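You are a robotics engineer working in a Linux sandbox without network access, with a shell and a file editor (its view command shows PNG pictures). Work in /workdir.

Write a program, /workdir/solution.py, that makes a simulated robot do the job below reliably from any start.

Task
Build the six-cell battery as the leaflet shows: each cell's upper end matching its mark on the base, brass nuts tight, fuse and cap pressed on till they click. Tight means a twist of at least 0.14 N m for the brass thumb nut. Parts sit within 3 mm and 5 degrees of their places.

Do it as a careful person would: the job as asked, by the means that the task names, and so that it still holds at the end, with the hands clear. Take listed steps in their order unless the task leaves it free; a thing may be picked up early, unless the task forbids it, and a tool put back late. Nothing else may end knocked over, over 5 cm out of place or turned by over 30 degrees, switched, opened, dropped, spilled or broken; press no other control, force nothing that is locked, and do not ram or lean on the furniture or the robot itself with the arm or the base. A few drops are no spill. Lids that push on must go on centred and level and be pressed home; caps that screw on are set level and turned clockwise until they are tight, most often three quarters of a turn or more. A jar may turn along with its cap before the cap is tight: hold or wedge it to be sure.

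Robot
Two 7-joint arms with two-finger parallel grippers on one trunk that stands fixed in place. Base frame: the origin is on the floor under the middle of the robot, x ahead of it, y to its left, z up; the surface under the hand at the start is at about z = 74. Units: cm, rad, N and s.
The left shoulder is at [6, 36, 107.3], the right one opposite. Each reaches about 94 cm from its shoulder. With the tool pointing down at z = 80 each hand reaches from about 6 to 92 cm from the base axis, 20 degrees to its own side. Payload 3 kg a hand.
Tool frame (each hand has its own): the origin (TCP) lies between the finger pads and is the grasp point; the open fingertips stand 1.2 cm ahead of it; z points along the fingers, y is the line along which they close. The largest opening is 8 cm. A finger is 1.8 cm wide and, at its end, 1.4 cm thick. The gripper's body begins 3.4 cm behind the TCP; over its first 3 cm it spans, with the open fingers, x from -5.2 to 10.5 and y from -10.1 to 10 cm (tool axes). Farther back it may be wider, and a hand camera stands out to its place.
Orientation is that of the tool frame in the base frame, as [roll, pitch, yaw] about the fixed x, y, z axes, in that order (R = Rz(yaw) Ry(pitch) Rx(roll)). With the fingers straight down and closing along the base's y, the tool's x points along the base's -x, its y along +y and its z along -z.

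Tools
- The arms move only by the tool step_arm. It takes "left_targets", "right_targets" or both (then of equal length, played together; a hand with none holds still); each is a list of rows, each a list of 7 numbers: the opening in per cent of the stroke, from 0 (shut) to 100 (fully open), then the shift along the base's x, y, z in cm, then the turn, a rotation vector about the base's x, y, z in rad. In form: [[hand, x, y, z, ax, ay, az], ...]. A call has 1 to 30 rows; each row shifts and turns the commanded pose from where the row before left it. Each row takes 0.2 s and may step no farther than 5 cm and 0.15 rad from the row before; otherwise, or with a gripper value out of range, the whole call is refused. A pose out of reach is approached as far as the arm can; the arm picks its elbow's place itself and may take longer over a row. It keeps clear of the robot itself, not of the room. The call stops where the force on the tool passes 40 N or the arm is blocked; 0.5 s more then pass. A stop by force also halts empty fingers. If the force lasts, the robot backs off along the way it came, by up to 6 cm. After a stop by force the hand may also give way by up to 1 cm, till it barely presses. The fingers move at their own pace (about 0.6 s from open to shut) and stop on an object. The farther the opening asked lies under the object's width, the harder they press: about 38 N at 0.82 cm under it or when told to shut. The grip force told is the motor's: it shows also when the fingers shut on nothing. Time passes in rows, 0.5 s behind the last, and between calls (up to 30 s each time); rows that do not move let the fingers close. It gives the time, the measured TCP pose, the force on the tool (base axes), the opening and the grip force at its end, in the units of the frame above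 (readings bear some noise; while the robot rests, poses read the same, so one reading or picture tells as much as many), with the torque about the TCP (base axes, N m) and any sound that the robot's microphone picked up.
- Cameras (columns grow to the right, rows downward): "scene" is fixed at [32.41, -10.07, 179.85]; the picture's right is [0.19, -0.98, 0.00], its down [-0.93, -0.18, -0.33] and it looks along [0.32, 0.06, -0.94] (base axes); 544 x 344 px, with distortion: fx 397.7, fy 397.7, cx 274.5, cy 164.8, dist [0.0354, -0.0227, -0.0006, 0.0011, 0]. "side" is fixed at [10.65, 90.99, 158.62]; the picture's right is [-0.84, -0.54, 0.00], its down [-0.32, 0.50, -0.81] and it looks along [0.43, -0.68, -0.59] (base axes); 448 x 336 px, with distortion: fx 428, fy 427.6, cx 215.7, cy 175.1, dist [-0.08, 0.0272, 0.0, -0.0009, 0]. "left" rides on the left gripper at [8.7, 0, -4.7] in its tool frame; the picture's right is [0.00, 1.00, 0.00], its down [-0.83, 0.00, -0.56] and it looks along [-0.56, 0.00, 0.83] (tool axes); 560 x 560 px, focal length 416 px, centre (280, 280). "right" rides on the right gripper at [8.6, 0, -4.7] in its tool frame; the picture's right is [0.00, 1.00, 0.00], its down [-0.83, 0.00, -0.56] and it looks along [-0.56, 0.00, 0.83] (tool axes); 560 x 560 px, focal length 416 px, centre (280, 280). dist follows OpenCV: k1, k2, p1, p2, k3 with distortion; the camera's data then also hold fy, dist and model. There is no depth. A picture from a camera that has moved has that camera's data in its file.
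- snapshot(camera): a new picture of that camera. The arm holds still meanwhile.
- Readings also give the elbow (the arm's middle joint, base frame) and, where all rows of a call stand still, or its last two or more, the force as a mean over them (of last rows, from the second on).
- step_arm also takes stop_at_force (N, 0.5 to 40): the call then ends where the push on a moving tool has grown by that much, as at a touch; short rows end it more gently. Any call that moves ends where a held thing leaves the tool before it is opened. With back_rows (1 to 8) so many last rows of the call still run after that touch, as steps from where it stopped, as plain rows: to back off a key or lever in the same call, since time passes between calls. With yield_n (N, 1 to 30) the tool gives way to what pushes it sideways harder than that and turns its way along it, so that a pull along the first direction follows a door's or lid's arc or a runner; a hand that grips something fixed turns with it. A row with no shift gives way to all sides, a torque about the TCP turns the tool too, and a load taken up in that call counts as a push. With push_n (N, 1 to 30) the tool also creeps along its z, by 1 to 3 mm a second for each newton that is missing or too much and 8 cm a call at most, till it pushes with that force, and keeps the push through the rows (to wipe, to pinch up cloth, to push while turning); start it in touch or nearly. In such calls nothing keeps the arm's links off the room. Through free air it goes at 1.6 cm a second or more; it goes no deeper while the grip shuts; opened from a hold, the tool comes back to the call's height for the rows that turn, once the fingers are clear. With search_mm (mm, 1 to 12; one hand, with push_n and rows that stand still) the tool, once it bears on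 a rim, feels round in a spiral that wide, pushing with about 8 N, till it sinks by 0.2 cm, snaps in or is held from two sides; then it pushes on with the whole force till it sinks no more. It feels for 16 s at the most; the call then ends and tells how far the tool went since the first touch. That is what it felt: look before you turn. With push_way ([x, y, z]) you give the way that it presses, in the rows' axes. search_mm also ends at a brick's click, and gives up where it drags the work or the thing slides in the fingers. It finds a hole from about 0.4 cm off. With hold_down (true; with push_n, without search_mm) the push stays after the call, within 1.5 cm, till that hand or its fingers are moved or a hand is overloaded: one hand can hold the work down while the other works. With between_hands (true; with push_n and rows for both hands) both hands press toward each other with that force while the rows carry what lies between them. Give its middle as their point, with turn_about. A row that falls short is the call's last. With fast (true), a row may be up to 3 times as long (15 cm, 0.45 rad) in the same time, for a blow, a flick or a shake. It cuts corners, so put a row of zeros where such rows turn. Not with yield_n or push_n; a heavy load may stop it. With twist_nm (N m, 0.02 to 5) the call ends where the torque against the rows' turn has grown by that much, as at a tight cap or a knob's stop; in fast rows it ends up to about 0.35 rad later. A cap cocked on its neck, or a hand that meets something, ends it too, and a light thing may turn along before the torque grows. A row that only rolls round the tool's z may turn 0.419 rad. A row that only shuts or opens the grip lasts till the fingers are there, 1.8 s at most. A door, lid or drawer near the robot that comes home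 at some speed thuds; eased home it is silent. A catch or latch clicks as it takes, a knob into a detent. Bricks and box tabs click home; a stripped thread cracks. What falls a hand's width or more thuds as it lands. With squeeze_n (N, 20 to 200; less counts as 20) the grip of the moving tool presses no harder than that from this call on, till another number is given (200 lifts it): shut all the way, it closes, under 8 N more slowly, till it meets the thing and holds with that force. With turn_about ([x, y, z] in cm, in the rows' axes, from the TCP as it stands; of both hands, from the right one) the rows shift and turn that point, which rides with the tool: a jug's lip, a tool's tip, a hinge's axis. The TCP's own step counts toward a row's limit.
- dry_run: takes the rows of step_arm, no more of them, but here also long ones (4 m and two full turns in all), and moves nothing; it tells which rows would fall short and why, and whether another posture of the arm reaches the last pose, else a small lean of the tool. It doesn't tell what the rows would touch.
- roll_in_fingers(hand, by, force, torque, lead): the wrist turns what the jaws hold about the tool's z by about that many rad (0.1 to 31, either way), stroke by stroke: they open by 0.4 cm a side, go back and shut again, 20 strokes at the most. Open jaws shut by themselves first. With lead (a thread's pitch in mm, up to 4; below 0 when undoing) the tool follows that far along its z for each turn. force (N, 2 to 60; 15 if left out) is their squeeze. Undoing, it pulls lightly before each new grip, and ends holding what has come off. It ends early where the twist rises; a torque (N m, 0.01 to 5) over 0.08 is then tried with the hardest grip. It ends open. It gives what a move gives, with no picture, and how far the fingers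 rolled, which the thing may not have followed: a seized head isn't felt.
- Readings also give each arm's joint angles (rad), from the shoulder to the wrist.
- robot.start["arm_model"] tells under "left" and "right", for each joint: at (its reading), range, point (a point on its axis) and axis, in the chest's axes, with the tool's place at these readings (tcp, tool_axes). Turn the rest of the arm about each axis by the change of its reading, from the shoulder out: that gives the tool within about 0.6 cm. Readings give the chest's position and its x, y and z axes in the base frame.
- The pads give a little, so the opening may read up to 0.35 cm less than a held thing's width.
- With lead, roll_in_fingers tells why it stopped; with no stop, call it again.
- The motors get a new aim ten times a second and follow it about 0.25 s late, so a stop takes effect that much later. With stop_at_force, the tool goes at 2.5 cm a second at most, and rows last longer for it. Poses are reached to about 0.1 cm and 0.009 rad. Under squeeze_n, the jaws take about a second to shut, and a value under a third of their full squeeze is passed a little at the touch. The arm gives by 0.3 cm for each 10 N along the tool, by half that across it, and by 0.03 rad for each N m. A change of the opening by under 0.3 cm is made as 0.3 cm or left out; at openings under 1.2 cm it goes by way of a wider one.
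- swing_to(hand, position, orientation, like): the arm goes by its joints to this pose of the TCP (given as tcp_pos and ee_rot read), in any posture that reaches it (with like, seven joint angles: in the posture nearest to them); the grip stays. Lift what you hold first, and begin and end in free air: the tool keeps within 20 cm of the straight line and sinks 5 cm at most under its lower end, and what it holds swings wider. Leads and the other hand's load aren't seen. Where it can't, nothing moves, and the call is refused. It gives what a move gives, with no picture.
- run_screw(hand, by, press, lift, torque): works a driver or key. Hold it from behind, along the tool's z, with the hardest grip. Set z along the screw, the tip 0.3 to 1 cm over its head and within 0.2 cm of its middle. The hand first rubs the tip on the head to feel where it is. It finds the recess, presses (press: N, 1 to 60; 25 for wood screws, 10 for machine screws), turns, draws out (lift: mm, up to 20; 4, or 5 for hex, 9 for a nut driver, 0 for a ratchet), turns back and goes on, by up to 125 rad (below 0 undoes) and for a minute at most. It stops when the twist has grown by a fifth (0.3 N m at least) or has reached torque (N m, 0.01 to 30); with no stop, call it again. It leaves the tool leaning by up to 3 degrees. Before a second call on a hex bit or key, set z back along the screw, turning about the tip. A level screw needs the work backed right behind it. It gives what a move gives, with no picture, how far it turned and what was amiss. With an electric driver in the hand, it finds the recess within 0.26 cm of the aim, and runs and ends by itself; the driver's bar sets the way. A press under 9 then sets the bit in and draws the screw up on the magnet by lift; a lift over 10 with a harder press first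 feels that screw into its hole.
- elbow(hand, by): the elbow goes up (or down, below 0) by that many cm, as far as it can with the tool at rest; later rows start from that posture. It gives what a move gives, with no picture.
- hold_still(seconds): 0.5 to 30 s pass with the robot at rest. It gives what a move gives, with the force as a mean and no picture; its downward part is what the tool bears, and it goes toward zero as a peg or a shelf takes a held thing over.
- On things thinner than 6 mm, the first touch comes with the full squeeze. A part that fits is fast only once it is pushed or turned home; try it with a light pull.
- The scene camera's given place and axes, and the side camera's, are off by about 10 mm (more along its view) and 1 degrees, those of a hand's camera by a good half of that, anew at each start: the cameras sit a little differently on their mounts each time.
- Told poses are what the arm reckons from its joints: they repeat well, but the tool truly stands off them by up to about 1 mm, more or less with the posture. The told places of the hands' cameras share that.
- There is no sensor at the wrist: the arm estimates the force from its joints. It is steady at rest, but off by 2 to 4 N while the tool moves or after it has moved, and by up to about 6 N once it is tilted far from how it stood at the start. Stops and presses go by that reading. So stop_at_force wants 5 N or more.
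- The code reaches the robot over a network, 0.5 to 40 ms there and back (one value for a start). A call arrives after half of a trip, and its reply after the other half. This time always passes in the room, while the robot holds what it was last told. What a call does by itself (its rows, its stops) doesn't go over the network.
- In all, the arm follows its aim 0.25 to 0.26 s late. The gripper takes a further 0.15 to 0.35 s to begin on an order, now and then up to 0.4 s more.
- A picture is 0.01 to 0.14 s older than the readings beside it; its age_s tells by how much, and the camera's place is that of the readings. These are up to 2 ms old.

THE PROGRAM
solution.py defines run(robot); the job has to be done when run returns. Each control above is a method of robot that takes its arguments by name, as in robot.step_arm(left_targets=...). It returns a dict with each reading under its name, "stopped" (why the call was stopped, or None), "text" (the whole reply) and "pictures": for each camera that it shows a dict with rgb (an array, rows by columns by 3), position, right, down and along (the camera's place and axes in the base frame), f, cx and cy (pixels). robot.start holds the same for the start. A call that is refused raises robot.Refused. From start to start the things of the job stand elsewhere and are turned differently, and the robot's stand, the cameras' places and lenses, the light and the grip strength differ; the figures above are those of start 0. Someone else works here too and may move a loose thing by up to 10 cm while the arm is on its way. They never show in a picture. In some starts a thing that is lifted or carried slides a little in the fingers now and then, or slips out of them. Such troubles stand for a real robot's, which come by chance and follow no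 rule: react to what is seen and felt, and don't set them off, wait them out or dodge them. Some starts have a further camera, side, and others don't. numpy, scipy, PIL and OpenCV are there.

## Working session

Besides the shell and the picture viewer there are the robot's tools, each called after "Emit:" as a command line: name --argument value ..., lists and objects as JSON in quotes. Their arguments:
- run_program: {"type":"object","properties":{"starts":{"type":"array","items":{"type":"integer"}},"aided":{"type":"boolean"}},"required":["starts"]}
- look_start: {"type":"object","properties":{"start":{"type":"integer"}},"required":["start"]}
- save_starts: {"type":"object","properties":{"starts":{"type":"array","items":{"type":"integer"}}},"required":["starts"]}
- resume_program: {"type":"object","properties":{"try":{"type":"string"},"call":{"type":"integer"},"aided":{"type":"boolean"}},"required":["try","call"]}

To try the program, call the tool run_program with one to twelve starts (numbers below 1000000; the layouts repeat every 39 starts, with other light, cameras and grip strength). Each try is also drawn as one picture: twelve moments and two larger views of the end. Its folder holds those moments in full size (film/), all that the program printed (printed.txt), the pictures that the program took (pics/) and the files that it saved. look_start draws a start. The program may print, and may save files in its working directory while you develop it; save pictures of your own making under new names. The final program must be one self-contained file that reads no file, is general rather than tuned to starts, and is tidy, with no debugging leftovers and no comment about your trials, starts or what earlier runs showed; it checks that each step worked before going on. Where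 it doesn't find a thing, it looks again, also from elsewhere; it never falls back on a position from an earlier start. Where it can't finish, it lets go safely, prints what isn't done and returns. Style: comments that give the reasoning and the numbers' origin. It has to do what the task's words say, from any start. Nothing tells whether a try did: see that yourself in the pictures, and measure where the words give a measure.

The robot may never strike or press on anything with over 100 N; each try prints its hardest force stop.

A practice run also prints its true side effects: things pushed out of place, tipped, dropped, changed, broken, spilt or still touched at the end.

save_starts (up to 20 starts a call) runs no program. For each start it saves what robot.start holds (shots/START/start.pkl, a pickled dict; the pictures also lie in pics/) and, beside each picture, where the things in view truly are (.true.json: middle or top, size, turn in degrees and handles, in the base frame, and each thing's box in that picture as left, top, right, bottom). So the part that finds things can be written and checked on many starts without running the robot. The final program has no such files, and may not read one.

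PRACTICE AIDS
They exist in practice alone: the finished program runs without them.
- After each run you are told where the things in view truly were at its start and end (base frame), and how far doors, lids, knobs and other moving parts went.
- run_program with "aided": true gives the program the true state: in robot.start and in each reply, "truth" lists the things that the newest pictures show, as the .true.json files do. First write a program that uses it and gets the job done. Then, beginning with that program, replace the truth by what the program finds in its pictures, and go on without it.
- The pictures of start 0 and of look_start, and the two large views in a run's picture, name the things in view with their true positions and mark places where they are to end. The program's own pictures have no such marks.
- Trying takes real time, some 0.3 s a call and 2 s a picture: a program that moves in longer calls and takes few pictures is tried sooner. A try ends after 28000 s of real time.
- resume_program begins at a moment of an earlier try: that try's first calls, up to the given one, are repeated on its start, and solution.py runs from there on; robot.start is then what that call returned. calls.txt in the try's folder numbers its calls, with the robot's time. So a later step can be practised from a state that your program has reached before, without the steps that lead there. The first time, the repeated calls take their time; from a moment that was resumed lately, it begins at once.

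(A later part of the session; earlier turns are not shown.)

```bash
cd /workdir && cat src/e_room.py src/f_arm.py src/z_run.py src/_dbg.py build.py
```

```text
# ---------------------------------------------------------------------------
# What else stands on the bench
# ---------------------------------------------------------------------------

# The leaflets lean back by 30 degrees and reach some 26 cm over the table.
LEAFLET_WAY, LEAFLET_TOP = np.array([np.sin(30 * DEG), 0, np.cos(30 * DEG)]), 26


def disc(radius):
    return cv2.getStructuringElement(cv2.MORPH_ELLIPSE, (2 * round(radius / MAP_STEP) + 1,) * 2)


def map_cells(points):
    cells = np.rint((points[..., :2] - MAP_CORNER) / MAP_STEP).astype(int)
    return np.clip(cells[..., 0], 0, MAP_SIZE[0] - 1), np.clip(cells[..., 1], 0, MAP_SIZE[1] - 1)


def agreement(views, corners, down, rows):
    """For each place on parallel planes: how many pairs of views agree on a pattern, and see it.

    The cameras stood mostly side by side, so it is the changes along y that tell depth."""
    totals = np.zeros((len(corners), rows, MAP_SIZE[1], 3), np.float32)
    own, counts = np.zeros((2, len(corners), rows, MAP_SIZE[1]), np.float32)
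    for view in views:
        image = np.dstack([np.sqrt(cv2.GaussianBlur(view.rgb, (0, 0), 1.2) / view.camera.white), past_hand(view)])
        for k, corner in enumerate(corners):
            layer = on_plane(view, image, corner, down, rows)
            seen = cv2.erode((layer[..., 3] > 0.99).astype(np.float32), np.ones((9, 9)))
            slope = cv2.Sobel(layer[..., :3], -1, 1, 0, scale=1 / 8)
            energy = np.einsum('ijk,ijk->ij', slope, slope)
            # The small term keeps the grain on plain surfaces from counting as a pattern.
            gain = seen / np.sqrt(cv2.blur(energy, (7, 7)) + 2e-4)
            totals[k] += slope * gain[..., None]
            own[k] += energy * gain ** 2
            counts[k] += seen
    pairs = np.einsum('hijk,hijk->hij', totals, totals) - own
    return np.array([cv2.blur(layer, (7, 7)) for layer in pairs]), counts * (counts - 1)


def leaflet_heights(views):
    """The leaflets' feet stand in one line; there is a gap only where it is seen to be blank."""
    feet = np.arange(70, 110, 0.5)
    corners = [np.r_[x, MAP_CORNER[1], TABLE] + 2 * LEAFLET_WAY for x in feet]
    agreeing, seeing = (cv2.blur(pairs.mean(1), (3, 1)) for pairs in agreement(views, corners, LEAFLET_WAY, 60))
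    columns = np.arange(MAP_SIZE[1])
    lines = [np.clip(np.rint(k + skew * (columns / MAP_SIZE[1] - 0.5)), 0, len(feet) - 1).astype(int)
             for k in range(len(feet)) for skew in range(-30, 31, 2)]
    line = max(lines, key=lambda line: np.sum(agreeing[line, columns] / (seeing[line, columns] + 6)))
    blank = agreeing[line, columns] < 0.42 * (seeing[line, columns] - 2)
    # A blank under 8 cm wide lies between two pictures. The window of 7 cells has narrowed the others.
    gaps = cv2.dilate(cv2.erode(blank[None].astype(np.uint8), np.ones((1, 27))), np.ones((1, 31)))
    return np.clip((MAP_XY[..., 0] - feet[line]) * LEAFLET_WAY[2] / LEAFLET_WAY[0], 0, LEAFLET_TOP) * (1 - gaps)


class Room:
    """Maps of heights over the table without the kit: the leaflets, and the low clutter.

    The clutter's map is only good to a centimetre or so: it guides choices, but rules none out."""

    def __init__(self, views, parts):
        self.leaflets = leaflet_heights(views)
        heights = np.arange(0, 7, 0.4)
        corners = [np.r_[MAP_CORNER, TABLE + height] for height in heights]
        agreeing, seeing = agreement(views, corners, EX, MAP_SIZE[0])
        scores = agreeing / np.maximum(seeing, 6)
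        clutter = np.where(scores.max(0) > 0.45, heights[scores.argmax(0)], 0).astype(np.float32)
        clutter = np.maximum(cv2.medianBlur(clutter, 5), 0.6 * (paint_maps(views, 'wood', [0.6])[0] > 0.5))
        bare = paint_maps(views, 'table', [0])[0] > 0.55
        for part in parts:
            under = np.full(MAP_SIZE, 99, np.float32)
            np.minimum.at(under, map_cells(part.points), part.points[:, 2] - TABLE)
            clutter = np.minimum(clutter, cv2.erode(under, disc(1.8)))
            if tilt_of(part.pose) < 2 * DEG and part.pose[2, 3] < TABLE + 0.3:
                bare |= cv2.erode(under, disc(1.2)) < 99
        self.clutter = clutter.astype(np.float32)
        # The floor may look like the table, which is 59 cm deep up to the leaflets' feet.
        depth = MAP_XY[self.leaflets > 0][:, 0].min() - MAP_XY[..., 0]
        bare &= (self.clutter < 0.5) & (depth > 0) & (depth < 54)
        self.bare = cv2.morphologyEx(bare.astype(np.uint8), cv2.MORPH_CLOSE, disc(0.6)) > 0


class Relief:
    """Heights that the hand has to stay over, with a narrow and a wide margin to the sides."""

    def __init__(self, room, parts):
        heights = room.leaflets.astype(np.float32)
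        for part in parts:
            points = part.points
            np.maximum.at(heights, map_cells(points), points[:, 2] - TABLE)
        self.narrow, self.wide = cv2.dilate(heights, disc(0.3)), cv2.dilate(heights, disc(1.2))
        self.clutter = room.clutter


def headroom(heights, points):
    """By how much the lowest of the points stays over a map of heights."""
    return float(np.min(points[:, 2] - TABLE - heights[map_cells(points)]))
# ---------------------------------------------------------------------------
# The arms
# ---------------------------------------------------------------------------

DOWN = np.diag([-1.0, 1.0, -1.0])
STROKE = 8.0


def tool_axes(yaw, lean=(0, 0, 0)):
    """Fingers down and turned by yaw, then leant by a level rotation vector."""
    return turn(lean) @ turn(EZ * yaw) @ DOWN


def lean_toward(bearing, angle):
    """The lean that points the fingers by an angle toward a bearing."""
    return angle * np.array([np.sin(bearing), -np.cos(bearing), 0])


def lean_of(tool):
    return np.pi - tilt_of(tool)


def yaw_and_lean(axes):
    lean = unit(np.array([axes[1, 2], -axes[0, 2], 0])) * lean_of(axes)
    return yaw_of(turn(-lean) @ axes @ DOWN), lean


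def block_points(xs, ys, zs, spacing=1.0):
    """Points all over a box, given its limits along each axis."""
    grid = np.stack(np.meshgrid(*[np.linspace(*span, int(np.ptp(span) / spacing) + 2) for span in (xs, ys, zs)]), -1)
    inner = np.zeros(grid.shape[:3], bool)
    inner[1:-1, 1:-1, 1:-1] = True
    return grid[~inner]


# The hand in its tool frame, measured in pictures: body, the box on its back, camera, strut, wrist.
HAND = np.vstack([
    block_points((-2.2, 2.2), (-10, 10), (-9.5, -3.4), 1.3),
    block_points((-5.2, -2.2), (-1.6, 1.6), (-7.4, -3.7)),
    block_points((7.5, 9.6), (-1.2, 1.2), (-5.9, -4.1)),
    block_points((8.6, 10.6), (-1.2, 1.2), (-7.4, -5.9)),
    np.linspace((2.2, 0, -8.6), (8.1, 0, -6.2), 8),
    [(4.4 * np.cos(a), 4.4 * np.sin(a), z) for a in np.arange(16) * np.pi / 8 for z in (-10.3, -13, -16, -20)]])
BOWL = unit(block_points((-1, 1), (-1, 1), (-1, 0), 0.3))
# One finger, from its pad outward: 1.8 wide, and 1.4 thick at its tip, 2.6 at its root.
TIP = 1.2
FINGER = np.vstack([block_points((-0.9, 0.9), (0, thick), (z, z), 0.35)
                    for z, thick in ((TIP, 1.4), (0, 1.7), (-1.7, 2.2), (-3.4, 2.6))])
FINGER = np.unique(FINGER, axis=0)


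def finger_points(opening):
    points = FINGER + (0, opening / 2, 0)
    return np.vstack([points, points * (1, -1, 1)])


def finger_solids(tool, width):
    """A box round each finger, a little generous, for what the fingers hide."""
    return [Prism(None, 2.3, 3.0, -3.5, 1.25, 0, (0, side * (width / 2 + 1.45))).solid(tool) for side in (1, -1)]


class Trouble(Exception):
    """Something is not as expected; the bench has to be looked over again."""


class Failure(Exception):
    """The job can't be finished."""


class Rig:
    """The robot and its newest readings."""

    def __init__(self, robot):
        self.robot, self.readings, self.heard = robot, dict(robot.start), ''

    def call(self, tool, **arguments):
        reply = getattr(self.robot, tool)(**arguments)
        self.readings.update(reply)
        self.heard += reply['text']
        log('   ', '+' + tool, {k: (len(v) if 'targets' in k else v) for k, v in arguments.items() if k not in ('position', 'like', 'orientation')}, brief(reply, arguments))  #DBG
        return reply


class Arm:
    def __init__(self, rig, side):
        self.rig, self.side = rig, side
        self.sign = 1 if side == 'left' else -1
        self.shoulder = np.array([6, 36 * self.sign, 107.3])
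        self.opening = STROKE
        self.camera = Camera()
        # The part in the hand, and its pose in the tool's frame.
        self.load, self.held = None, None
        self.home, self.other = pose((40, 50 * self.sign, 110), DOWN), None
        # The tool's readings stand a steady 0.5 mm or so off the camera's told places.
        # Every picture measures that, and all poses here are kept in the camera's terms.
        self.biases = [View(rig.readings['pictures'][side], self.camera).tool[:3, 3] - self.reading('tcp_pos')]
        self.aim = self.pose

    def reading(self, name):
        return np.array(self.rig.readings[f'{self.side}_{name}'])

    @property
    def pose(self):
        return pose(self.reading('tcp_pos') + np.mean(self.biases, axis=0),
                    Rotation.from_euler('xyz', self.reading('ee_rot')).as_matrix())

    @property
    def width(self):
        return float(self.reading('width'))

    def bearing(self, place):
        return np.arctan2(*(place - self.shoulder)[1::-1])

    def wrist_turn(self, target):
        """How far the last joint stands from the middle of its range, near enough.

        That middle is 45 degrees inward of the line from the shoulder."""
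        return wrap(yaw_and_lean(target[:3, :3])[0] - self.bearing(target[:3, 3]) + self.sign * 45 * DEG)

    def upright(self, place, wrist_turn):
        """The axes of fingers that point down at a place, with the last joint turned by so much."""
        return tool_axes(self.bearing(place) - self.sign * 45 * DEG + wrist_turn)

    def wrist(self, tool):
        """The wrist's centre: 20.7 behind the TCP and 8.8 off the tool's axis, toward the shoulder."""
        along, outward = tool[:3, 2], unit((tool[:3, 3] - self.shoulder) * (1, 1, 0))
        return tool[:3, 3] - 20.7 * along - 8.8 * unit(outward - along * (outward @ along))

    def wrist_clear(self, relief, tool):
        """Whether the wrist, a ball of 8 cm radius, stays over things; it comes low when the tool leans far."""
        return headroom(np.maximum(relief.wide, relief.clutter), self.wrist(tool) + 8 * BOWL) > 0.5

    def reach_left(self, target):
        """By how much the wrist's centre stays within the arm's stretch, which is 71.9 by its model."""
        return 71.9 - distance(self.wrist(target), self.shoulder)

    def might_reach(self, target):
        # The last joint turns 164 degrees each way; 10 are kept for the rough reckoning.
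        return self.reach_left(target) > 0.8 and abs(self.wrist_turn(target)) < 154 * DEG

    @property
    def parked(self):
        return distance(self.aim[:3, 3], self.home[:3, 3]) < 1

    def way_home(self):
        # 100 is over everything, even with a cell in the hand.
        return [] if self.parked else [at_height(self.aim, max(self.aim[2, 3], 100)), self.home]

    def reaches(self, *targets):
        """Whether the robot's own dry run gets through these poses, once the other arm is parked."""
        def long_rows(arm, ends):
            return [tool for leg in zip([arm.aim, *ends], ends) for tool in arm.path(*leg)[::-6][::-1]]

        first, then = long_rows(self.other, self.other.way_home()), long_rows(self, targets)
        rows = {self.side + '_targets': self.rows([self.aim] * len(first) + then)}
        if first:
            rows[self.other.side + '_targets'] = self.other.rows(first + first[-1:] * len(then))
        try:
            return 'every row is in reach' in self.rig.robot.dry_run(**rows)['text']
        except self.rig.robot.Refused:
            return False

    def path(self, start, end, pace=4.5):
        """Poses from start to end, a row apart; the wrist turns through its range's middle."""
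        (yaw, lean), (_, last_lean) = yaw_and_lean(start[:3, :3]), yaw_and_lean(end[:3, :3])
        swing = (self.wrist_turn(end) - self.wrist_turn(start)
                 + self.bearing(end[:3, 3]) - self.bearing(start[:3, 3]))
        shift = end[:3, 3] - start[:3, 3]
        count = int(max(np.linalg.norm(shift) / pace, (abs(swing) + distance(lean, last_lean)) / 0.14)) + 1
        return [pose(start[:3, 3] + s * shift, tool_axes(yaw + s * swing, lean + s * (last_lean - lean)))
                for s in np.arange(1, count + 1) / count]

    def rows(self, poses):
        return [[100 * self.opening / STROKE, *map(float, b[:3, 3] - a[:3, 3]),
                 *map(float, rotvec_of(b[:3, :3] @ a[:3, :3].T))] for a, b in zip([self.aim, *poses], poses)]

    def follow(self, poses, **options):
        """Play poses row by row. True if the arm got to the last one."""
        for k in range(0, len(poses), 30):
            rows = self.rows(poses[k:k + 30])
            reply = self.rig.call('step_arm', **{self.side + '_targets': rows}, **options)
            self.aim = poses[k:k + 30][-1]
            # After a stop, or short of a far pose, the robot's own aim is where it stands.
            miss = difference(self.aim, self.pose)
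            if reply['stopped'] or np.linalg.norm(miss[:3]) > 0.6 or np.linalg.norm(miss[3:]) > 0.06:
                self.aim = self.pose
            if self.load and self.width < 0.2:
                lost, self.load = self.load, None
                raise Trouble(f'the {lost.kind.name} slipped out of the fingers')
            if reply['stopped']:
                return False
        return not poses or self.aim is poses[-1]

    def move(self, *targets, pace=4.5, **options):
        poses = [self.aim]
        for target in targets:
            poses += self.path(poses[-1], target, pace)
        return self.follow(poses[1:], **options)

    def swing(self, target):
        """Go to a pose high in the air, and arrive with the elbow on top.

        Row by row the elbow wanders, and near the shoulder that winds the first joints to their ends."""
        like = [-self.sign * self.bearing(target[:3, 3]), 0, 0, 2.2, 0, 1.1, self.sign * self.wrist_turn(target) - 0.79]
        try:
            self.rig.call('swing_to', hand=self.side, position=target[:3, 3].tolist(), like=list(map(float, like)),
                          orientation=Rotation.from_matrix(target[:3, :3]).as_euler('xyz').tolist())
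            self.aim = self.pose
        except self.rig.robot.Refused:
            log('SWING REFUSED')  #DBG
            self.move(target)

    def park(self):
        if not self.parked:
            self.move(self.way_home()[0])
            self.swing(self.home)

    def straighten(self):
        """Bring the elbow back on top; the third joint tells how far it has wandered."""
        if abs(self.reading('joint angles')[2]) > 0.8:
            self.rig.call('elbow', hand=self.side, by=30)
        if abs(self.reading('joint angles')[2]) > 1.2:
            self.move(at_height(self.aim, max(self.aim[2, 3], 100)))
            self.swing(self.home)

    def settle(self, target, points, within=0.035):
        """Go to the target so that points of the tool's frame are right from side to side.

        The arm ignores steps under 1 mm and lands with a scatter that its readings show,
        so it goes 4 mm up and back, aiming off by most of its last miss."""
        def miss():
            return np.linalg.norm((apply(self.pose, points) - apply(target, points))[:, :2], axis=1).max()

        if miss() > 0.3 or np.linalg.norm(difference(target, self.pose)[3:]) > 0.03:
            self.move(target, pace=2)
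        for _ in range(6):
            if miss() < within:
                return
            aim = nudged(self.aim, -0.7 * difference(target, self.pose))
            self.move(shifted(aim, 0.4 * EZ) @ level((0, 0, 0), 0.012), aim)

    def grip(self, opening, **options):
        self.opening = float(np.clip(opening, 0, STROKE))
        self.follow([self.aim], **options)
        return self.width

    def look(self, past_load=True):
        picture = self.rig.robot.snapshot(camera=self.side)['pictures'][self.side]
        view = View(picture, self.camera, finger_solids(self.pose, self.width))
        self.biases.append(view.tool[:3, 3] - self.reading('tcp_pos'))
        if self.load and past_load:
            view.solids += Part(self.load.kind, view.tool @ self.held).solids()
        keep(self, picture)  #DBG
        return view
def run(robot):
    robot = prepare(robot)  #DBG
    job = Job(robot)
    restore(job)  #DBG
    try:
        job.build()
        print('The battery is built.')
    except (Failure, robot.Refused) as failure:
        left = [step.kind.name for step in STEPS[job.done:]] + ['tightening the nuts'] * (not job.tight)
        print(f'Stopped because {failure}. Not done: {", ".join(left)}.')
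    job.withdraw()
    truth(job, 'all')  #DBG
import pickle as _pickle, time as _time, re as _re
np.set_printoptions(precision=3, suppress=True, linewidth=200)
_T0 = _time.time()
_KEPT = []
def log(*a):
    with open('log.txt', 'a') as f:
        print(f'{_time.time()-_T0:6.1f}', *a, file=f)
def brief(r, a=None):
    sides = [s for s in ('left', 'right') if a is None or s + '_targets' in a or a.get('hand') == s]
    t = r.get('text', '')
    extra = [l for l in t.split('\n') if not _re.match(r'(left|right)[_ ]|time_s|chest', l)]
    return f"t={r.get('time_s')} " + ' '.join(f"{s[0].upper()}{r.get(s+'_tcp_pos')} F{r.get(s+'_ft_force')} w{r.get(s+'_width')} J{np.round(r.get(s+'_joint angles'),1).tolist()}" for s in sides) + ' | ' + ' / '.join(extra)[:700]
def keep(arm, picture):
    _KEPT.append(dict(side=arm.side, pic={k: v for k, v in picture.items() if k != 'rgb'}, tool=arm.pose, width=arm.width, mount=arm.camera.mount.copy(), white=arm.camera.white))
    _pickle.dump(_KEPT, open('kept.pkl', 'wb'))
    log('    picture', len(_KEPT) - 1, arm.side)
QUICK = False
def report(job):
    b = job.bench
    log('FOUND', ' '.join(f"{p.kind.name[:5]}{np.round(p.middle,1)}t{tilt_of(p.pose)/DEG:.0f}s{getattr(p,'score',0):.2f}" for p in (b.battery, *b.loose)))
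    _pickle.dump(dict(parts=[(p.kind.name, p.pose) for p in (b.battery, *b.loose)], room=b.room.__dict__,
                      cameras={a.side: (a.camera.mount, a.camera.white) for a in job.arms}), open(f'bench{job.surveys}.pkl', 'wb'))
def truth(job, word):
    r = job.rig.robot.snapshot(camera='scene')
    if 'truth' in r:
        log('TRUTH', ' '.join(f"{t['name'].replace('battery ','').replace('lithium ','').replace('brass thumb ','')}{t['centre']}y{t.get('yaw',0):.0f}t{t.get('tilt')}" for t in r['truth'] if any(w in t['name'] for w in (('battery base', 'link', 'cell', 'contact', 'battery cover', 'brass', 'fuse', 'socket cap') if word == 'all' else (word.split()[-1], 'battery base')))))
class Counting:
    def __init__(self, robot, first=0):
        self._robot, self.calls, self.Refused, self.start = robot, first, robot.Refused, robot.start
        globals()["_T0"] = _time.time()
    def __getattr__(self, name):
        def call(**k):
            self.calls += 1
            if _time.time() - _T0 > LIMIT and not getattr(Counting, 'over', 0):
                Counting.over = 1
                raise Failure('out of real time')
            r = getattr(self._robot, name)(**k)
            if name == 'dry_run' and 'every row' not in r['text']: log('    DRY', r['text'][:200].replace('\n', ' '))
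            return r
        return call
LIMIT = 1500
def _pack(p):
    return p and (BUILT.index(p.kind) if p.kind in BUILT else p.kind.name, {k: v for k, v in p.__dict__.items() if k != 'kind'})
def _unpack(t):
    if not t: return None
    p = Part(BUILT[t[0]] if isinstance(t[0], int) else [k for k in KIT if k.name == t[0]][0], None)
    p.__dict__.update(t[1])
    return p
def checkpoint(job):
    b, n = job.bench, job.rig.robot.calls
    if b.room is None: return
    log('STATE', n, job.done)
    _pickle.dump(dict(job={k: v for k, v in job.__dict__.items() if k not in ('rig', 'arms', 'bench')}, heard=job.rig.heard[-2000:],
        battery=_pack(b.battery), loose=[_pack(p) for p in b.loose], blocked=b.blocked, decoys=[_pack(p) for p in b.decoys], room=f'bench{job.surveys}.pkl',
        arms=[dict(opening=a.opening, camera=a.camera.__dict__, load=_pack(a.load), held=a.held, biases=a.biases, aim=a.aim) for a in job.arms]), open(f'state{n}.pkl', 'wb'))
def prepare(robot):
    robot = Counting(robot, RESUME[1] if RESUME else 0)
    if RESUME:
        l, r = robot.snapshot(camera='left'), robot.snapshot(camera='right')
        robot.start = {**robot.hold_still(seconds=0.5), 'pictures': {**l['pictures'], **r['pictures']}}
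    return robot
def restore(job):
    if not RESUME: return
    folder, n = RESUME
    s = _pickle.load(open(f'{folder}/state{n}.pkl', 'rb')); b = job.bench
    job.__dict__.update(s['job']); job.rig.heard = s['heard']
    b.battery, b.loose, b.blocked = _unpack(s['battery']), [_unpack(t) for t in s['loose']], s['blocked']
    b.decoys = [_unpack(t) for t in s.get("decoys", [])]
    b.room = Room.__new__(Room); b.room.__dict__ = _pickle.load(open(f"{folder}/{s['room']}", 'rb'))['room']
    for a, t in zip(job.arms, s['arms']):
        a.opening, a.load, a.held, a.biases = t["opening"], _unpack(t["load"]), t["held"], t["biases"] if len(t["biases"]) > 1 else a.biases
        a.aim = a.pose if t["aim"] is None or distance(t["aim"][:3, 3], a.pose[:3, 3]) > 0.3 else t["aim"]; a.camera.__dict__.update(t['camera'])
        if a.load and a.load.kind in BUILT: a.load = b.battery
    report(job)
    return job
RESUME = None
import sys,glob
# python3 build.py [experiment.py] [--final]
final='--final' in sys.argv
args=[a for a in sys.argv[1:] if not a.startswith('--')]
parts=[open(f).read() for f in sorted(glob.glob('/workdir/src/[a-y]_*.py'))]
tail="".join(open(a).read() for a in args) if args else open('/workdir/src/z_run.py').read()
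if not final: parts.insert(1,open('/workdir/src/_dbg.py').read())
s=''.join(p.rstrip('\n')+'\n\n\n' for p in parts)+tail
opt=dict(a[2:].split('=') for a in sys.argv[1:] if a.startswith('--') and '=' in a)
if 'resume' in opt:
    r,n=opt['resume'].split(':'); r=sorted(glob.glob(f'/workdir/runs/{r}*'))[0]; s=s.replace('RESUME = None',f'RESUME = ({r!r}, {n})'); print(r,n)
if '--quick' in sys.argv: s=s.replace('QUICK = False','QUICK = True')
if 'limit' in opt: s=s.replace('LIMIT = 1500','LIMIT = '+opt['limit'])
if final: s=''.join(l for l in s.splitlines(True) if not l.rstrip().endswith('#DBG'))
open('/workdir/solution.py','w').write(s)
compile(s,'solution.py','exec'); print(len(s.splitlines()),'lines')
```

```bash
cd /workdir && ls runs | tail -14; cat sm lg ls_ tmp/sub.py; cat trouble.py; cat tlying2.py | head -60; cat dev.py
```

```text
038_start50
038_start60
039_start102
039_start104
039_start106
039_start108
039_start113
039_start78
039_start84
039_start89
039_start91
039_start95
039_start96
039_start98
#!/usr/bin/env python3
# one-line-per-step summary of runs
import sys,glob,re
for d in sorted(glob.glob('/workdir/runs/'+sys.argv[1]+'*')):
    out=[]; 
    for l in open(d+'/log.txt'):
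        w=l.split()
        if len(w)<2: continue
        if w[1]=='PUT' and 'None' not in l: out.append(w[3][:2]+('' if '(0, 0)' in l else "'"))
        elif w[1]=='IN' and out and out[-1][:2] in('nu','fu','ca'): out[-1]+=w[2]+('*' if w[3]=='True' else '')
        elif w[1]=='TROUBLE': out.append('['+' '.join(w[2:]).replace('the ','')[:34]+']')
        elif w[1]=='DOWN' and w[2]!='TO': out.append('v'+w[2][:2])
        elif w[1]=='PRESSED': out.append('P'+w[2]+('*' if w[4]=='True' else ''))
    print(d[-2:] if d[-3]=='t' else d.split('start')[-1],w[0],' '.join(out))
#!/bin/bash
d=$(ls -d /workdir/runs/${1:-*}* | sort | tail -1)
sed -E "s/ \| stops so far: [0-9]+, the hardest at [0-9]+ N//; s/step_arm \{//; s/_targets//; s/np.float64//g" $d/log.txt
#!/bin/bash
/workdir/lg $1 | grep -vE "^ *[0-9.]+     ('|picture|\+|swing)" | cut -c1-${2:-170}
def sub(f, a, b, n=1):
    f='/workdir/src/'+f; s=open(f).read(); assert s.count(a)>=1, (f,a); assert n!=1 or s.count(a)==1,(f,a,s.count(a)); open(f,'w').write(s.replace(a,b))
def between(f, a, b, new):
    f='/workdir/src/'+f; s=open(f).read(); i=s.index(a); j=s.index(b,i) if b else len(s); open(f,'w').write(s[:i]+new+s[j:])
# montage of the last picture before each matching trouble
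from dev import *
ims=[];labs=[]
for d in sorted(glob.glob('/workdir/runs/'+sys.argv[1]+'*')):
    run=os.path.basename(d); L=[l for l in loglines(run) if len(l.split())>1 and l.split()[1].isupper() and l.split()[1] not in('DRY','STATE','TRUTH')]
    hits=pics_before(run,'TROUBLE.*('+sys.argv[2]+')')
    if not hits: continue
    V=kept(run); seen={}
    for k,l in hits:
        key=' '.join(l.split()[2:]); seen[key]=seen.get(key,0)+1
        if seen[key]>int(sys.argv[3] if len(sys.argv)>3 else 3): continue
        print(len(ims),run[-7:],k,L[L.index(l)-1][:150],'|',key)
        ims.append(V[k].rgb[:,:,::-1].copy()); labs.append(f'{len(ims)-1} {run[-2:]} {key[4:14]}')
cv2.imwrite('pics/a.png',mont(ims,5,0.6,labs))
from dev import *
import time
src=open('tplan.py').read(); exec(src[src.index('class FakeRobot'):src.index('def room_of')])
def bench_of(run,n):
    d=sorted(glob.glob(f'/workdir/runs/{run}*'))[0]
    s=pickle.load(open(f'{d}/state{n}.pkl','rb')); arms=fake_arms(); b=Bench(arms)
    b.battery,b.loose=_unpack(s['battery']),[_unpack(t) for t in s['loose']]
    b.room=Room.__new__(Room); b.room.__dict__=pickle.load(open(f"{d}/{s['room']}",'rb'))['room']; return b
exec(open('src/_dbg.py').read().replace("def log(*a):","def log_(*a):"))
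if __name__=='__main__':
  for run,mid,ax in (('035_start57',[70.47,-37.45,75.05],[-.921,.39,0]),('035_start61',[78.77,-33.25,75.05],[.871,-.492,0])):
    n=[l.split()[2] for l in loglines(run) if 'STATE' in l][-1]; b=bench_of(run,n)
    lie=PLUS.lie(pose(axes=turn(np.pi/2*EY)))
    p=Part(PLUS,level((*mid[:2],74),np.arctan2(ax[1],ax[0]))@lie); b.loose.append(p); print(p.middle,p.pose[:3,2])
    t=time.time(); K=b.picks(p,b.relief(p),False); print([(round(c,1),a.side,round(lean_of(g.tool)/DEG),round(lean_of(inverse(g.held))/DEG),g.width.round(1)) for c,a,g in K[:8]],time.time()-t)
    c,a,g=b.next_pick(STEPS[4],[p]); print(c,g.part.kind.name)
    for lie,tool in restings(PLUS,g.held,3.3): print(tilt_of(lie)/DEG,lean_of(tool)/DEG,tool[:3,3],apply(tool,HAND)[:,2].min(), tilt_of(tool@g.held)/DEG)
    a.load,a.held=p,g.held; b.loose.remove(p); a.rig.readings={a.side+'_width':2.05}; t=time.time()
    s=b.staging_spot(a,STEPS[4]); print(s[0],s[1][:3,3],s[1][:3,2],a.wrist(s[1]),time.time()-t)
  for kind in (NUT,CAP,FUSE):
    for r in (np.pi/2*EX,np.pi/2*EY,np.pi*EX):
        p=Part(kind,level((55,0,74),0.3)@kind.lie(pose(axes=turn(r)))); g=min(grasps(p,False),key=lambda g:g.cost)
        print(kind.name,r,round(g.cost,1),round(lean_of(g.tool)/DEG),round(g.width,1),[(round(tilt_of(l)/DEG),round(lean_of(t)/DEG),round(tilt_of(t@g.held)/DEG)) for l,t in restings(kind,g.held,g.opening)])
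  for kind in KIT:
    for pitch in (0,23,-39):
        g=Grasp(Part(kind,pose(74*EZ)),HOLDS[kind][0],pitch*DEG,np.zeros(2))
        print(kind.name,pitch,[(round(tilt_of(l)/DEG),round(lean_of(t)/DEG),round(tilt_of(t@g.held)/DEG)) for l,t in restings(kind,g.held,g.opening)],end='; ')
    print()
unpack=_unpack
def state_after(run,k):
    hit=False
    for l in loglines(run):
        w=l.split()
        if len(w)>2 and w[1]=='picture' and int(w[2])==k: hit=True
        if len(w)>2 and w[1]=='STATE' and hit: return w[2]
def state_before(run,k):
    last=None
    for l in loglines(run):
        w=l.split()
        if len(w)>2 and w[1]=='STATE': last=w[2]
        if len(w)>2 and w[1]=='picture' and int(w[2])==k: return last
def state(run,n): return pickle.load(open(sorted(glob.glob(f'/workdir/runs/{run}*'))[0]+f'/state{n}.pkl','rb'))
def held_of(run,n): return [a['held'] for a in state(run,n)['arms'] if a['load']][0]
import glob,pickle,json,sys,os
exec("".join(open(f).read() for f in sorted(glob.glob("/workdir/src/[a-y]_*.py"))))
QUICK=False
def log(*a): pass
from mont import mont
np.set_printoptions(precision=3,suppress=True,linewidth=160)
def draw(view,shape,where,scale=2,reach=None,crop=True,hidden=(),img=None):
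    im=cv2.resize(view.rgb[:,:,::-1],None,fx=scale,fy=scale,interpolation=cv2.INTER_CUBIC) if img is None else img
    f=find_edges(view,shape,where,reach or 0.05,hidden)
    px=view.project(apply(where,f[:,:3]))
    for p,r in zip(px,f):
        ok=r[7]>0.25 and abs(r[8])<1
        cv2.circle(im,tuple(np.round(((p+0.5)*scale-0.5)*16).astype(int)),12,(0,255,0) if ok else (255,0,255),-1,cv2.LINE_AA,4)
    if crop and len(px):
        lo=np.maximum((px.min(0)-15)*scale,0).astype(int); hi=((px.max(0)+15)*scale).astype(int)
        im=im[lo[1]:hi[1],lo[0]:hi[0]]
    return im
def rectify(view,where,z,xr,yr,res=0.01):
    xs=np.arange(xr[0],xr[1],res); ys=np.arange(yr[1],yr[0],-res)
    X,Y=np.meshgrid(xs,ys); P=np.stack([X,Y,0*X+z],-1)
    px=view.project(apply(where,P)).astype(np.float32)
    return cv2.remap(view.rgb[:,:,::-1].copy(),px,None,cv2.INTER_CUBIC)
def grid(im,xr,yr,res,step=1.0):
    im=im.copy()
    for x in np.arange(np.ceil(xr[0]/step)*step,xr[1],step):
        c=int(round((x-xr[0])/res)); im[::4,min(c,im.shape[1]-1)]=(255,255,0); cv2.putText(im,f'{x:g}',(c+2,10),0,0.35,(255,255,0),1)
    for y in np.arange(np.ceil(yr[0]/step)*step,yr[1],step):
        r=int(round((yr[1]-y)/res)); im[min(r,im.shape[0]-1),::4]=(255,255,0); cv2.putText(im,f'{y:g}',(2,r-2),0,0.35,(255,255,0),1)
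    return im
def loadpic(path):
    d=json.load(open(path+'.json')); d['rgb']=cv2.imread(path+'.png')[:,:,::-1].copy(); return d
def tune(make,par,views,guess,spread,rng=0.12,rounds=2,keys=None,hidden=()):
    par=dict(par); w,q=fit(make(**par),views,guess,spread,hidden_by=hidden)
    for it in range(rounds):
        for k in keys or par:
            vals=par[k]+np.linspace(-rng,rng,13)/(1+it); cs=[]
            for v in vals:
                if v<0 and k.startswith('r'): cs.append(9); continue
                sh=make(**{**par,k:v})
                w2,_=fit(sh,views,w,spread,(0.08,),hidden_by=hidden)
                f=np.vstack([find_edges(V,sh,w2,0.05,hidden) for V in views])
                cs.append(np.sum(f[:,7]*np.minimum(np.abs(f[:,8]),1.5))/f[:,7].sum())
            par[k]=float(vals[np.argmin(cs)])
            w,q=fit(make(**par),views,w,spread,(0.1,0.05),hidden_by=hidden)
    print({k:round(v,3) for k,v in par.items()},'q',round(q,2),'cost',round(min(cs),3),w[:3,3],rotvec_of(w[:3,:3])/DEG)
    return par,w
def kept(run):
    d=sorted(glob.glob(f'/workdir/runs/{run}*'))[0]
    K=pickle.load(open(d+'/kept.pkl','rb'))
    fs=sorted([f for f in glob.glob(d+'/pics/*_left.png')+glob.glob(d+'/pics/*_right.png')],key=lambda f:int(os.path.basename(f).split('_')[0]))
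    fs=fs[-len(K):]; V=[]; cams={'left':Camera(),'right':Camera()}
    for k,f in zip(K,fs):
        p=dict(k['pic'],rgb=cv2.imread(f)[:,:,::-1].copy())
        cams[k['side']].mount=k['mount']; cams[k['side']].white=k.get('white',cams[k['side']].white)
        v=View(p,cams[k['side']],finger_solids(k['tool'],k['width'])); v.side=k['side']; v.width=k['width']; v.file=f; V.append(v)
    return V
def loglines(run): return open(sorted(glob.glob(f'/workdir/runs/{run}*'))[0]+'/log.txt').read().splitlines()
def pics_between(run,t0,t1):
    return [int(l.split()[2]) for l in loglines(run) if len(l.split())>2 and l.split()[1]=='picture' and t0<float(l.split()[0])<t1]
def pics_before(run,pattern):
    import re
    out=[];last=None
    for l in loglines(run):
        w=l.split()
        if len(w)>2 and w[1]=='picture': last=int(w[2])
        elif re.search(pattern,l): out.append((last,l))
    return out
```

```bash
cd /workdir && ./sm 039 && ./ls_ 039_start78 200 | grep -n -E "fuse|TROUBLE|IN |AT |PRESSED|SEEN" | grep -v TRUTH | tail -32 | cut -c1-200
```

```text
102 1061.9 vba li bl pl mi pl mi pl mi gr gr' co co nu10.81 nu'10.57 nu vnu nu10.5 fu11.14 fu'11.03 P20* ca10.33 P20*
104 1004.6 li bl pl mi pl mi pl mi gr vco co co nu10.51 nu10.52 vfu fu vfu fu10.94 P20* [cap is no longer where it was] ca10.79 ca'10.34 P20*
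106 1159.3 li bl pl mi pl mi pl mi gr co co nu10.55 vnu nu10.5 fu vfu fu vfu fu vfu fu vfu fu vfu fu vfu fu vfu fu vfu fu vfu fu vfu fu vfu fu vfu fu vfu
108 949.1 li bl pl mi pl mi pl mi gr gr' co co nu10.48 vnu nu10.57 fu10.83 P20* ca10.35 P20*
113 1131.9 vba li bl pl mi pl mi pl mi gr co co' co' vco co co nu10.5 vnu nu vnu nu vnu nu vnu nu vnu nu vnu nu vnu nu vnu nu vnu nu vnu nu vnu nu vnu nu vnu
78 1732.2 vfu li bl pl mi pl vmi mi pl [plus cell slipped out of fingers] vpl pl [minus cell slipped out of fingers] mi gr vco [contact board is not where it seem] [contact board was not found] [contact board slipped out of finge] [contact board slipped out of finge] co co [nut is no longer where it was] nu10.52 nu10.53 fu10.92 [fuse did not stay in its place] [fuse was not found] [there is no way to take fuse] [there is no way to take fuse] [there is no way to take fuse] [there is no way to take fuse] [there is no way to take fuse] [fuse was not found]
84 1386.1 vba li bl pl mi pl [plus cell could not be made out in] vpl pl mi pl mi gr co co nu10.6 nu vnu nu10.53 [fuse is not where it seemed to be] [fuse was not found] [fuse is not where it seemed to be] [fuse was not found] [fuse is not where it seemed to be] [fuse was not found] [fuse is not where it seemed to be] [fuse was not found]
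89 1033.3 li bl pl mi pl mi [plus cell slipped out of fingers] vpl pl [minus cell slipped out of fingers] mi gr co co nu10.51 nu10.51 vfu fu10.8 P20* ca10.34 P20*
91 993.3 [base slipped out of fingers] vba [fingers did not get hold of link s] [fingers did not get hold of link s] [fingers did not get hold of link s] [fingers did not get hold of link s] [fingers did not get hold of link s] [fingers met something beside link ] [fingers met something beside link ] [fingers did not get hold of link s]
95 1073.1 vba li bl pl mi pl vmi mi pl vmi mi gr gr' gr' co co nu10.5 nu10.55 vfu fu10.85 P20* ca10.83 ca'10.92 ca'10.35 P20*
96 1065.3 li bl pl pl' mi pl mi [plus cell slipped out of fingers] pl mi gr co co' co' co nu10.52 nu vnu nu10.53 vfu vfu vfu fu10.51 P20* ca10.37 P20*
98 1488.6 li bl [plus cell slipped out of fingers] pl mi [plus cell slipped out of fingers] pl [minus cell is not where it seemed ] vmi mi pl [minus cell was not found] mi gr gr' gr' P20 co co' co' vco co co' co nu10.56 vnu nu [nut slipped out of fingers] [nut is no longer where it was] vnu nu vnu nu10.54 vfu fu10.91 P20* ca vca ca10.73 ca'10.74 ca'10.33 P20*
372:1267.6 FOUND base[73.5 -1.  74.6]t0s0.53 nut[ 55.7 -21.1  74.8]t2s0.79 nut[60.3  2.7 74.8]t0s0.61 cap[64.2  5.1 74.8]t1s0.72 fuse[51.1  1.9 74.4]t0s0.59
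387:1289.5 AT [ 8.334  0.29  11.265  8.102 -0.263 11.265]
389:1294.6 IN 10.52 False
394:1308.9 SEEN nut 0.68 [ 7.931 -0.035 10.388  8.531 -0.035 10.397]
411:1326.4 AT [-8.153  0.317 11.247 -8.216 -0.28  11.247]
413:1329.6 IN 10.53 False
418:1347.2 SEEN nut 0.69 [-8.53  -0.016 10.382 -7.93  -0.016 10.396]
422:1347.8 PICK 1.16 right fuse
424:1353.3 INSPECT fuse 0.74 [51.898  1.935 74.04 ] 0 [ 0.061  0.171  0.056 -0.003 -0.01   0.009]
426:1353.9 PICK 1.12 right fuse
427:1354.8 TAKE right fuse 0.75 cost 0.8 lean 23 True [-0.018  0.101  0.001  0.    -0.     0.001]
429:1356.5 HELD fuse 0.69 0 [ 0.028 -0.004  0.    -0.     0.    -0.002]
431:1356.6 PUT right fuse (0, 0) (3.141592653589793, 10.5)
433:1363.1 HELD fuse 0.74 1 [ 0.002  0.633 -0.268 -0.107  0.     0.   ]
434:1365.7 HELD fuse 0.81 1 [-0.03  -0.067  0.01  -0.005  0.     0.001]
436:1376.1 AT [ 3.588 -0.01  12.175  2.988 -0.01  12.172]
437:1383.6 HELD fuse 0.76 1 [-0.013  0.001  0.     0.     0.     0.001]
438:1383.6 IN 10.92 False
441:1388.4 SEEN fuse 0.0 [ 2.915 -0.022 11.824  3.515 -0.022 11.823]
442:1388.4 TROUBLE the fuse did not stay in its place
447:1430.8 TROUBLE the fuse was not found
453:1501.0 FOUND base[73.6 -1.1 74.6]t0s0.50 cap[64.2  5.1 74.8]t0s0.62 fuse[78.5 -2.2 75.1]t29s0.56
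454:1501.1 TROUBLE there is no way to take the fuse
458:1542.4 FOUND base[73.7 -1.1 74.6]t0s0.55 cap[64.2  5.  75. ]t3s0.58 fuse[78.5 -2.2 75.1]t1s0.62
459:1542.6 TROUBLE there is no way to take the fuse
463:1605.4 FOUND base[73.7 -1.1 74.6]t0s0.50 cap[64.2  5.1 74.8]t1s0.73 fuse[78.5 -2.1 74.5]t2s0.79
464:1605.5 TROUBLE there is no way to take the fuse
468:1647.6 FOUND base[73.6 -1.1 74.6]t0s0.53 cap[64.2  5.2 74.9]t3s0.69 fuse[78.5 -2.2 75.1]t28s0.61
469:1647.8 TROUBLE there is no way to take the fuse
475:1684.1 FOUND base[73.7 -1.1 74.6]t0s0.50 cap[64.2  5.1 74.8]t1s0.71 fuse[78.5 -2.1 74.5]t1s0.86
476:1684.3 TROUBLE there is no way to take the fuse
481:1727.2 TROUBLE the fuse was not found
```

```bash
cd /workdir && cat src/b_vision.py | sed -n 150,327p
```

```text
        other.low, other.high = self.low + z, self.high + z
        other.points, other.corners = self.points + (x, 0), self.corners + (x, 0)
        other.rims, other.under = [(points + (x, 0), normals) for points, normals in self.rims], ()
        other.offsets = self.offsets + self.planes @ (x, 0, z)
        return other

    def faces(self, spacing):
        """Rows of (point, outward normal) all over the prism, but not within its rims."""
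        def within(xy, points, normals, margin):
            return np.all(xy @ normals.T < np.sum(points * normals, axis=1) + margin, axis=1)

        def spread(low, high):
            count = int((high - low) / spacing) + 1
            return low + (np.arange(count) + 0.5) / count * (high - low)

        xy = np.array(list(itertools.product(*map(spread, self.points.min(0), self.points.max(0)))))
        xy = xy[within(xy, self.points, self.normals, -0.05)]
        for rim in self.rims:
            xy = xy[~within(xy, *rim, 0.1)]
        rows = [np.c_[xy, np.tile([z, 0, 0, up], (len(xy), 1))] for z, up in ((self.high, 1), (self.low, -1))]
        side = np.c_[self.points, self.normals][::max(int(spacing / self.spacing), 1)]
        rows += [np.insert(side, (2, 4), (z, 0), axis=1) for z in spread(self.low, self.high)]
        return np.vstack(rows)

    def solid(self, where, margin=0.0):
        planes = self.planes @ where[:3, :3].T
        return planes, self.offsets + planes @ where[:3, 3] + margin

    def edges(self, eye):
        """Rows of (point, tangent, way into the painted face, 1 if on the silhouette)."""
        rows = []

        def add(xy, z, normals, inward, outer):
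            n = np.c_[normals, np.zeros(len(xy))]
            rows.append(np.c_[xy, np.full(len(xy), z), np.cross(EZ, n), inward(n),
                              np.broadcast_to(outer, len(xy))])

        facing = np.sum(self.normals * (eye[:2] - self.points), axis=1) > 0
        for z, out, rims in ((self.high, 1, self.rims), (self.low, -1, self.under)):
            if (eye[2] - z) * out > 0:
                add(self.points, z, self.normals, lambda n: -n, ~facing)
                for points, normals in rims:
                    add(points, z, normals, lambda n: n, 0)
            else:
                add(self.points[facing], z, self.normals[facing], lambda n: 0 * n - out * EZ, 1)
        # The two upright lines where the sides turn away from the eye.
        way = self.corners - eye[:2]
        reach = np.linalg.norm(way, axis=1)
        heights = np.arange(self.low + 0.15, self.high - 0.1, 0.25)
        if reach.min() > self.radius + 0.3 and len(heights) > 2 and facing.any():
            ahead = np.arctan2(*way.mean(0)[::-1])
            bearing = wrap(np.arctan2(way[:, 1], way[:, 0]) - ahead)
            for side in (1, -1):
                grazing = side * bearing + np.arcsin(self.radius / reach)
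                k = grazing.argmax()
                angle = ahead + side * (grazing[k] + np.pi / 2)
                normal = np.array([np.cos(angle), np.sin(angle), 0])
                foot = self.corners[k] + self.radius * normal[:2]
                rows.append(np.array([[*foot, z, *EZ, *-normal, 1] for z in heights]))
        return np.vstack(rows)


def rod(paint, diameter, low, high, at=(0, 0), rims=(), spacing=0.2, under=()):
    return Prism(paint, diameter, diameter, low, high, diameter / 2, at, rims, spacing, under)


def blocks(solid, points, eye):
    """Which of the sight lines from points to the eye pass through a convex solid."""
    planes, offsets = solid
    room = offsets - points @ planes.T
    rate = (eye - points) @ planes.T
    when = room / np.where(np.abs(rate) < 1e-9, 1e-9, rate)
    enter = np.where(rate < -1e-9, when, 0).max(-1)
    leave = np.where(rate >= -1e-9, when, 1).min(-1)
    return np.maximum(enter, 0) < np.minimum(leave, 1)


# ---------------------------------------------------------------------------
# Fitting a shape's edges to pictures
# ---------------------------------------------------------------------------

def find_edges(view, shape, where, reach, hidden_by=()):
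    """Search reach cm to both sides of each visible edge point for the edge in the picture.

    Returns rows of (point in the shape's frame, pixel found, normal in the picture,
    weight, offset from the expected pixel)."""
    eye = apply(inverse(where), view.pose[:3, 3])
    own = [prism.solid(where, -0.04) for prism in shape]
    found = [np.zeros((0, 9))]
    for k, prism in enumerate(shape):
        if prism.paint is None:
            continue
        edges = prism.edges(eye)
        edges = edges[view.sees(apply(where, edges[:, :3]), [*own[:k], *own[k + 1:], *hidden_by])]
        if not len(edges):
            continue
        pixel, ahead, inner = (view.project(apply(where, edges[:, :3] + 0.01 * step))
                               for step in (0, edges[:, 3:6], edges[:, 6:9]))
        tangent = unit(ahead - pixel)
        normal = np.c_[tangent[:, 1], -tangent[:, 0]]
        normal *= -np.sign(np.sum(normal * (inner - pixel), axis=1, keepdims=True))
        scale = view.f / np.linalg.norm(edges[:, :3] - eye, axis=1).mean()
        span = max(reach * scale, 2.0)
        # Half-pixel steps along the normal; three lines side by side lessen the grain.
        steps = np.arange(-int(2 * span) - 6, int(2 * span) + 7) / 2
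        lines = (pixel[:, None, None] + normal[:, None, None] * steps[:, None, None]
                 + tangent[:, None, None] * np.array([-1, 0, 1])[:, None])
        profile = view.colours(lines.reshape(len(pixel), -1, 2))
        profile = profile.reshape(len(pixel), -1, 3, 3).mean(2)
        painted = cv2.blur(likeness(profile, prism.paint), (3, 1))
        # The square root lets an edge between two dark colours count as well.
        soft = cv2.GaussianBlur(np.sqrt(profile + 0.02), (5, 1), 1.0)
        slope = np.linalg.norm(soft[:, 7:-5] - soft[:, 5:-7], axis=2)
        within, beyond = painted[:, 2:-10], painted[:, 10:-2]
        score = (np.sqrt(slope) * (0.1 + within) * (1 - 0.8 * beyond * edges[:, 9:])
                 * np.exp(-0.5 * (steps[6:-6] / span) ** 2))
        peak = (slope[:, 1:-1] >= slope[:, :-2]) & (slope[:, 1:-1] >= slope[:, 2:])
        best = (score[:, 1:-1] * peak).argmax(1) + 1
        row = np.arange(len(best))
        before, top, after = (slope[row, best + i] for i in (-1, 0, 1))
        offset = steps[6 + best] + np.clip(
            0.25 * (after - before) / np.maximum(2 * top - before - after, 1e-6), -0.5, 0.5)
        # Sheen can wash the paint out, so a sharp edge counts for something without it.
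        weight = (np.clip((top - 0.012) / 0.06, 0, 1) * (0.3 + 0.7 * within[row, best])
                  * peak[row, best - 1])
        pixel = pixel + normal * offset[:, None]
        found.append(np.c_[edges[:, :3], pixel, normal, weight * view.inside(pixel), offset])
    return np.vstack(found)


def edge_equations(view, where, found):
    """Misses in pixels, and their derivatives by a nudge of the shape and of the camera."""
    to_camera = inverse(view.pose) @ where
    local = apply(to_camera, found[:, :3])
    flat = local[:, :2] / local[:, 2:]
    normal = found[:, 5:7]
    miss = np.sum((view.centre + view.f * flat - found[:, 3:5]) * normal, axis=1)
    by_point = view.f / local[:, 2:] * np.c_[normal, -np.sum(normal * flat, axis=1)]
    in_shape = by_point @ to_camera[:3, :3]
    return (miss, np.c_[in_shape, np.cross(found[:, :3], in_shape)],
            -np.c_[by_point, np.cross(local, by_point)])


def fit(shape, views, guess, spread, reaches, hidden_by=(), frame=None, with_mount=False):
    """The pose at which the shape's edges lie on the views' edges, and the share that do.

    spread tells how far the guess may be off along and about the axes of frame (or its own).
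    with_mount also corrects the camera's mount, which all the views share."""
    where, camera = guess, views[0].camera
    seen_from = np.eye(4) if frame is None else inverse(frame) @ guess
    carry = np.eye(12)
    carry[:3, :3] = carry[3:6, 3:6] = seen_from[:3, :3]
    carry[:3, 3:6] = np.cross(seen_from[:3, 3], seen_from[:3, :3].T).T
    free = 12 if with_mount else 6
    # The mount is told to be off by some 6 mm, more along its view, and 0.6 degrees.
    prior = ((carry.T / np.r_[spread, 0.6, 0.6, 1.0, [0.012] * 3] ** 2) @ carry)[:free, :free]
    for reach in reaches:
        found = [find_edges(view, shape, where, reach, hidden_by) for view in views]
        for _ in range(4):
            parts = [edge_equations(view, where, f) for view, f in zip(views, found)]
            miss, by_shape, by_camera = (np.concatenate(p) for p in zip(*parts))
            weight = np.concatenate(found)[:, 7]
            if weight.sum() < 5:
                return guess, 0.0
            # Cauchy weights, as wide as the better half of the misses.
            width = max(np.median(np.abs(miss[weight > 0.5 * weight.max()])) * 1.5, 0.4)
            weight = weight / (width ** 2 + miss ** 2) / 4
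            slopes = np.c_[by_shape, by_camera][:, :free]
            off = np.r_[difference(guess, where), difference(np.eye(4), camera.mount)][:free]
            step = -np.linalg.solve((slopes.T * weight) @ slopes + prior, slopes.T @ (weight * miss) + prior @ off)
            where = nudged(where, step[:6])
            if with_mount:
                camera.mount = nudged(camera.mount, step[6:])
    # An edge counts within a pixel, or from close by within the 0.4 mm that the shapes are good to.
    near = np.abs(miss) < np.maximum(0.04 * np.linalg.norm(by_shape[:, :3], axis=1), 1.0)
    return where, float(np.mean(near & (np.concatenate(found)[:, 7] > 0.25)))
```

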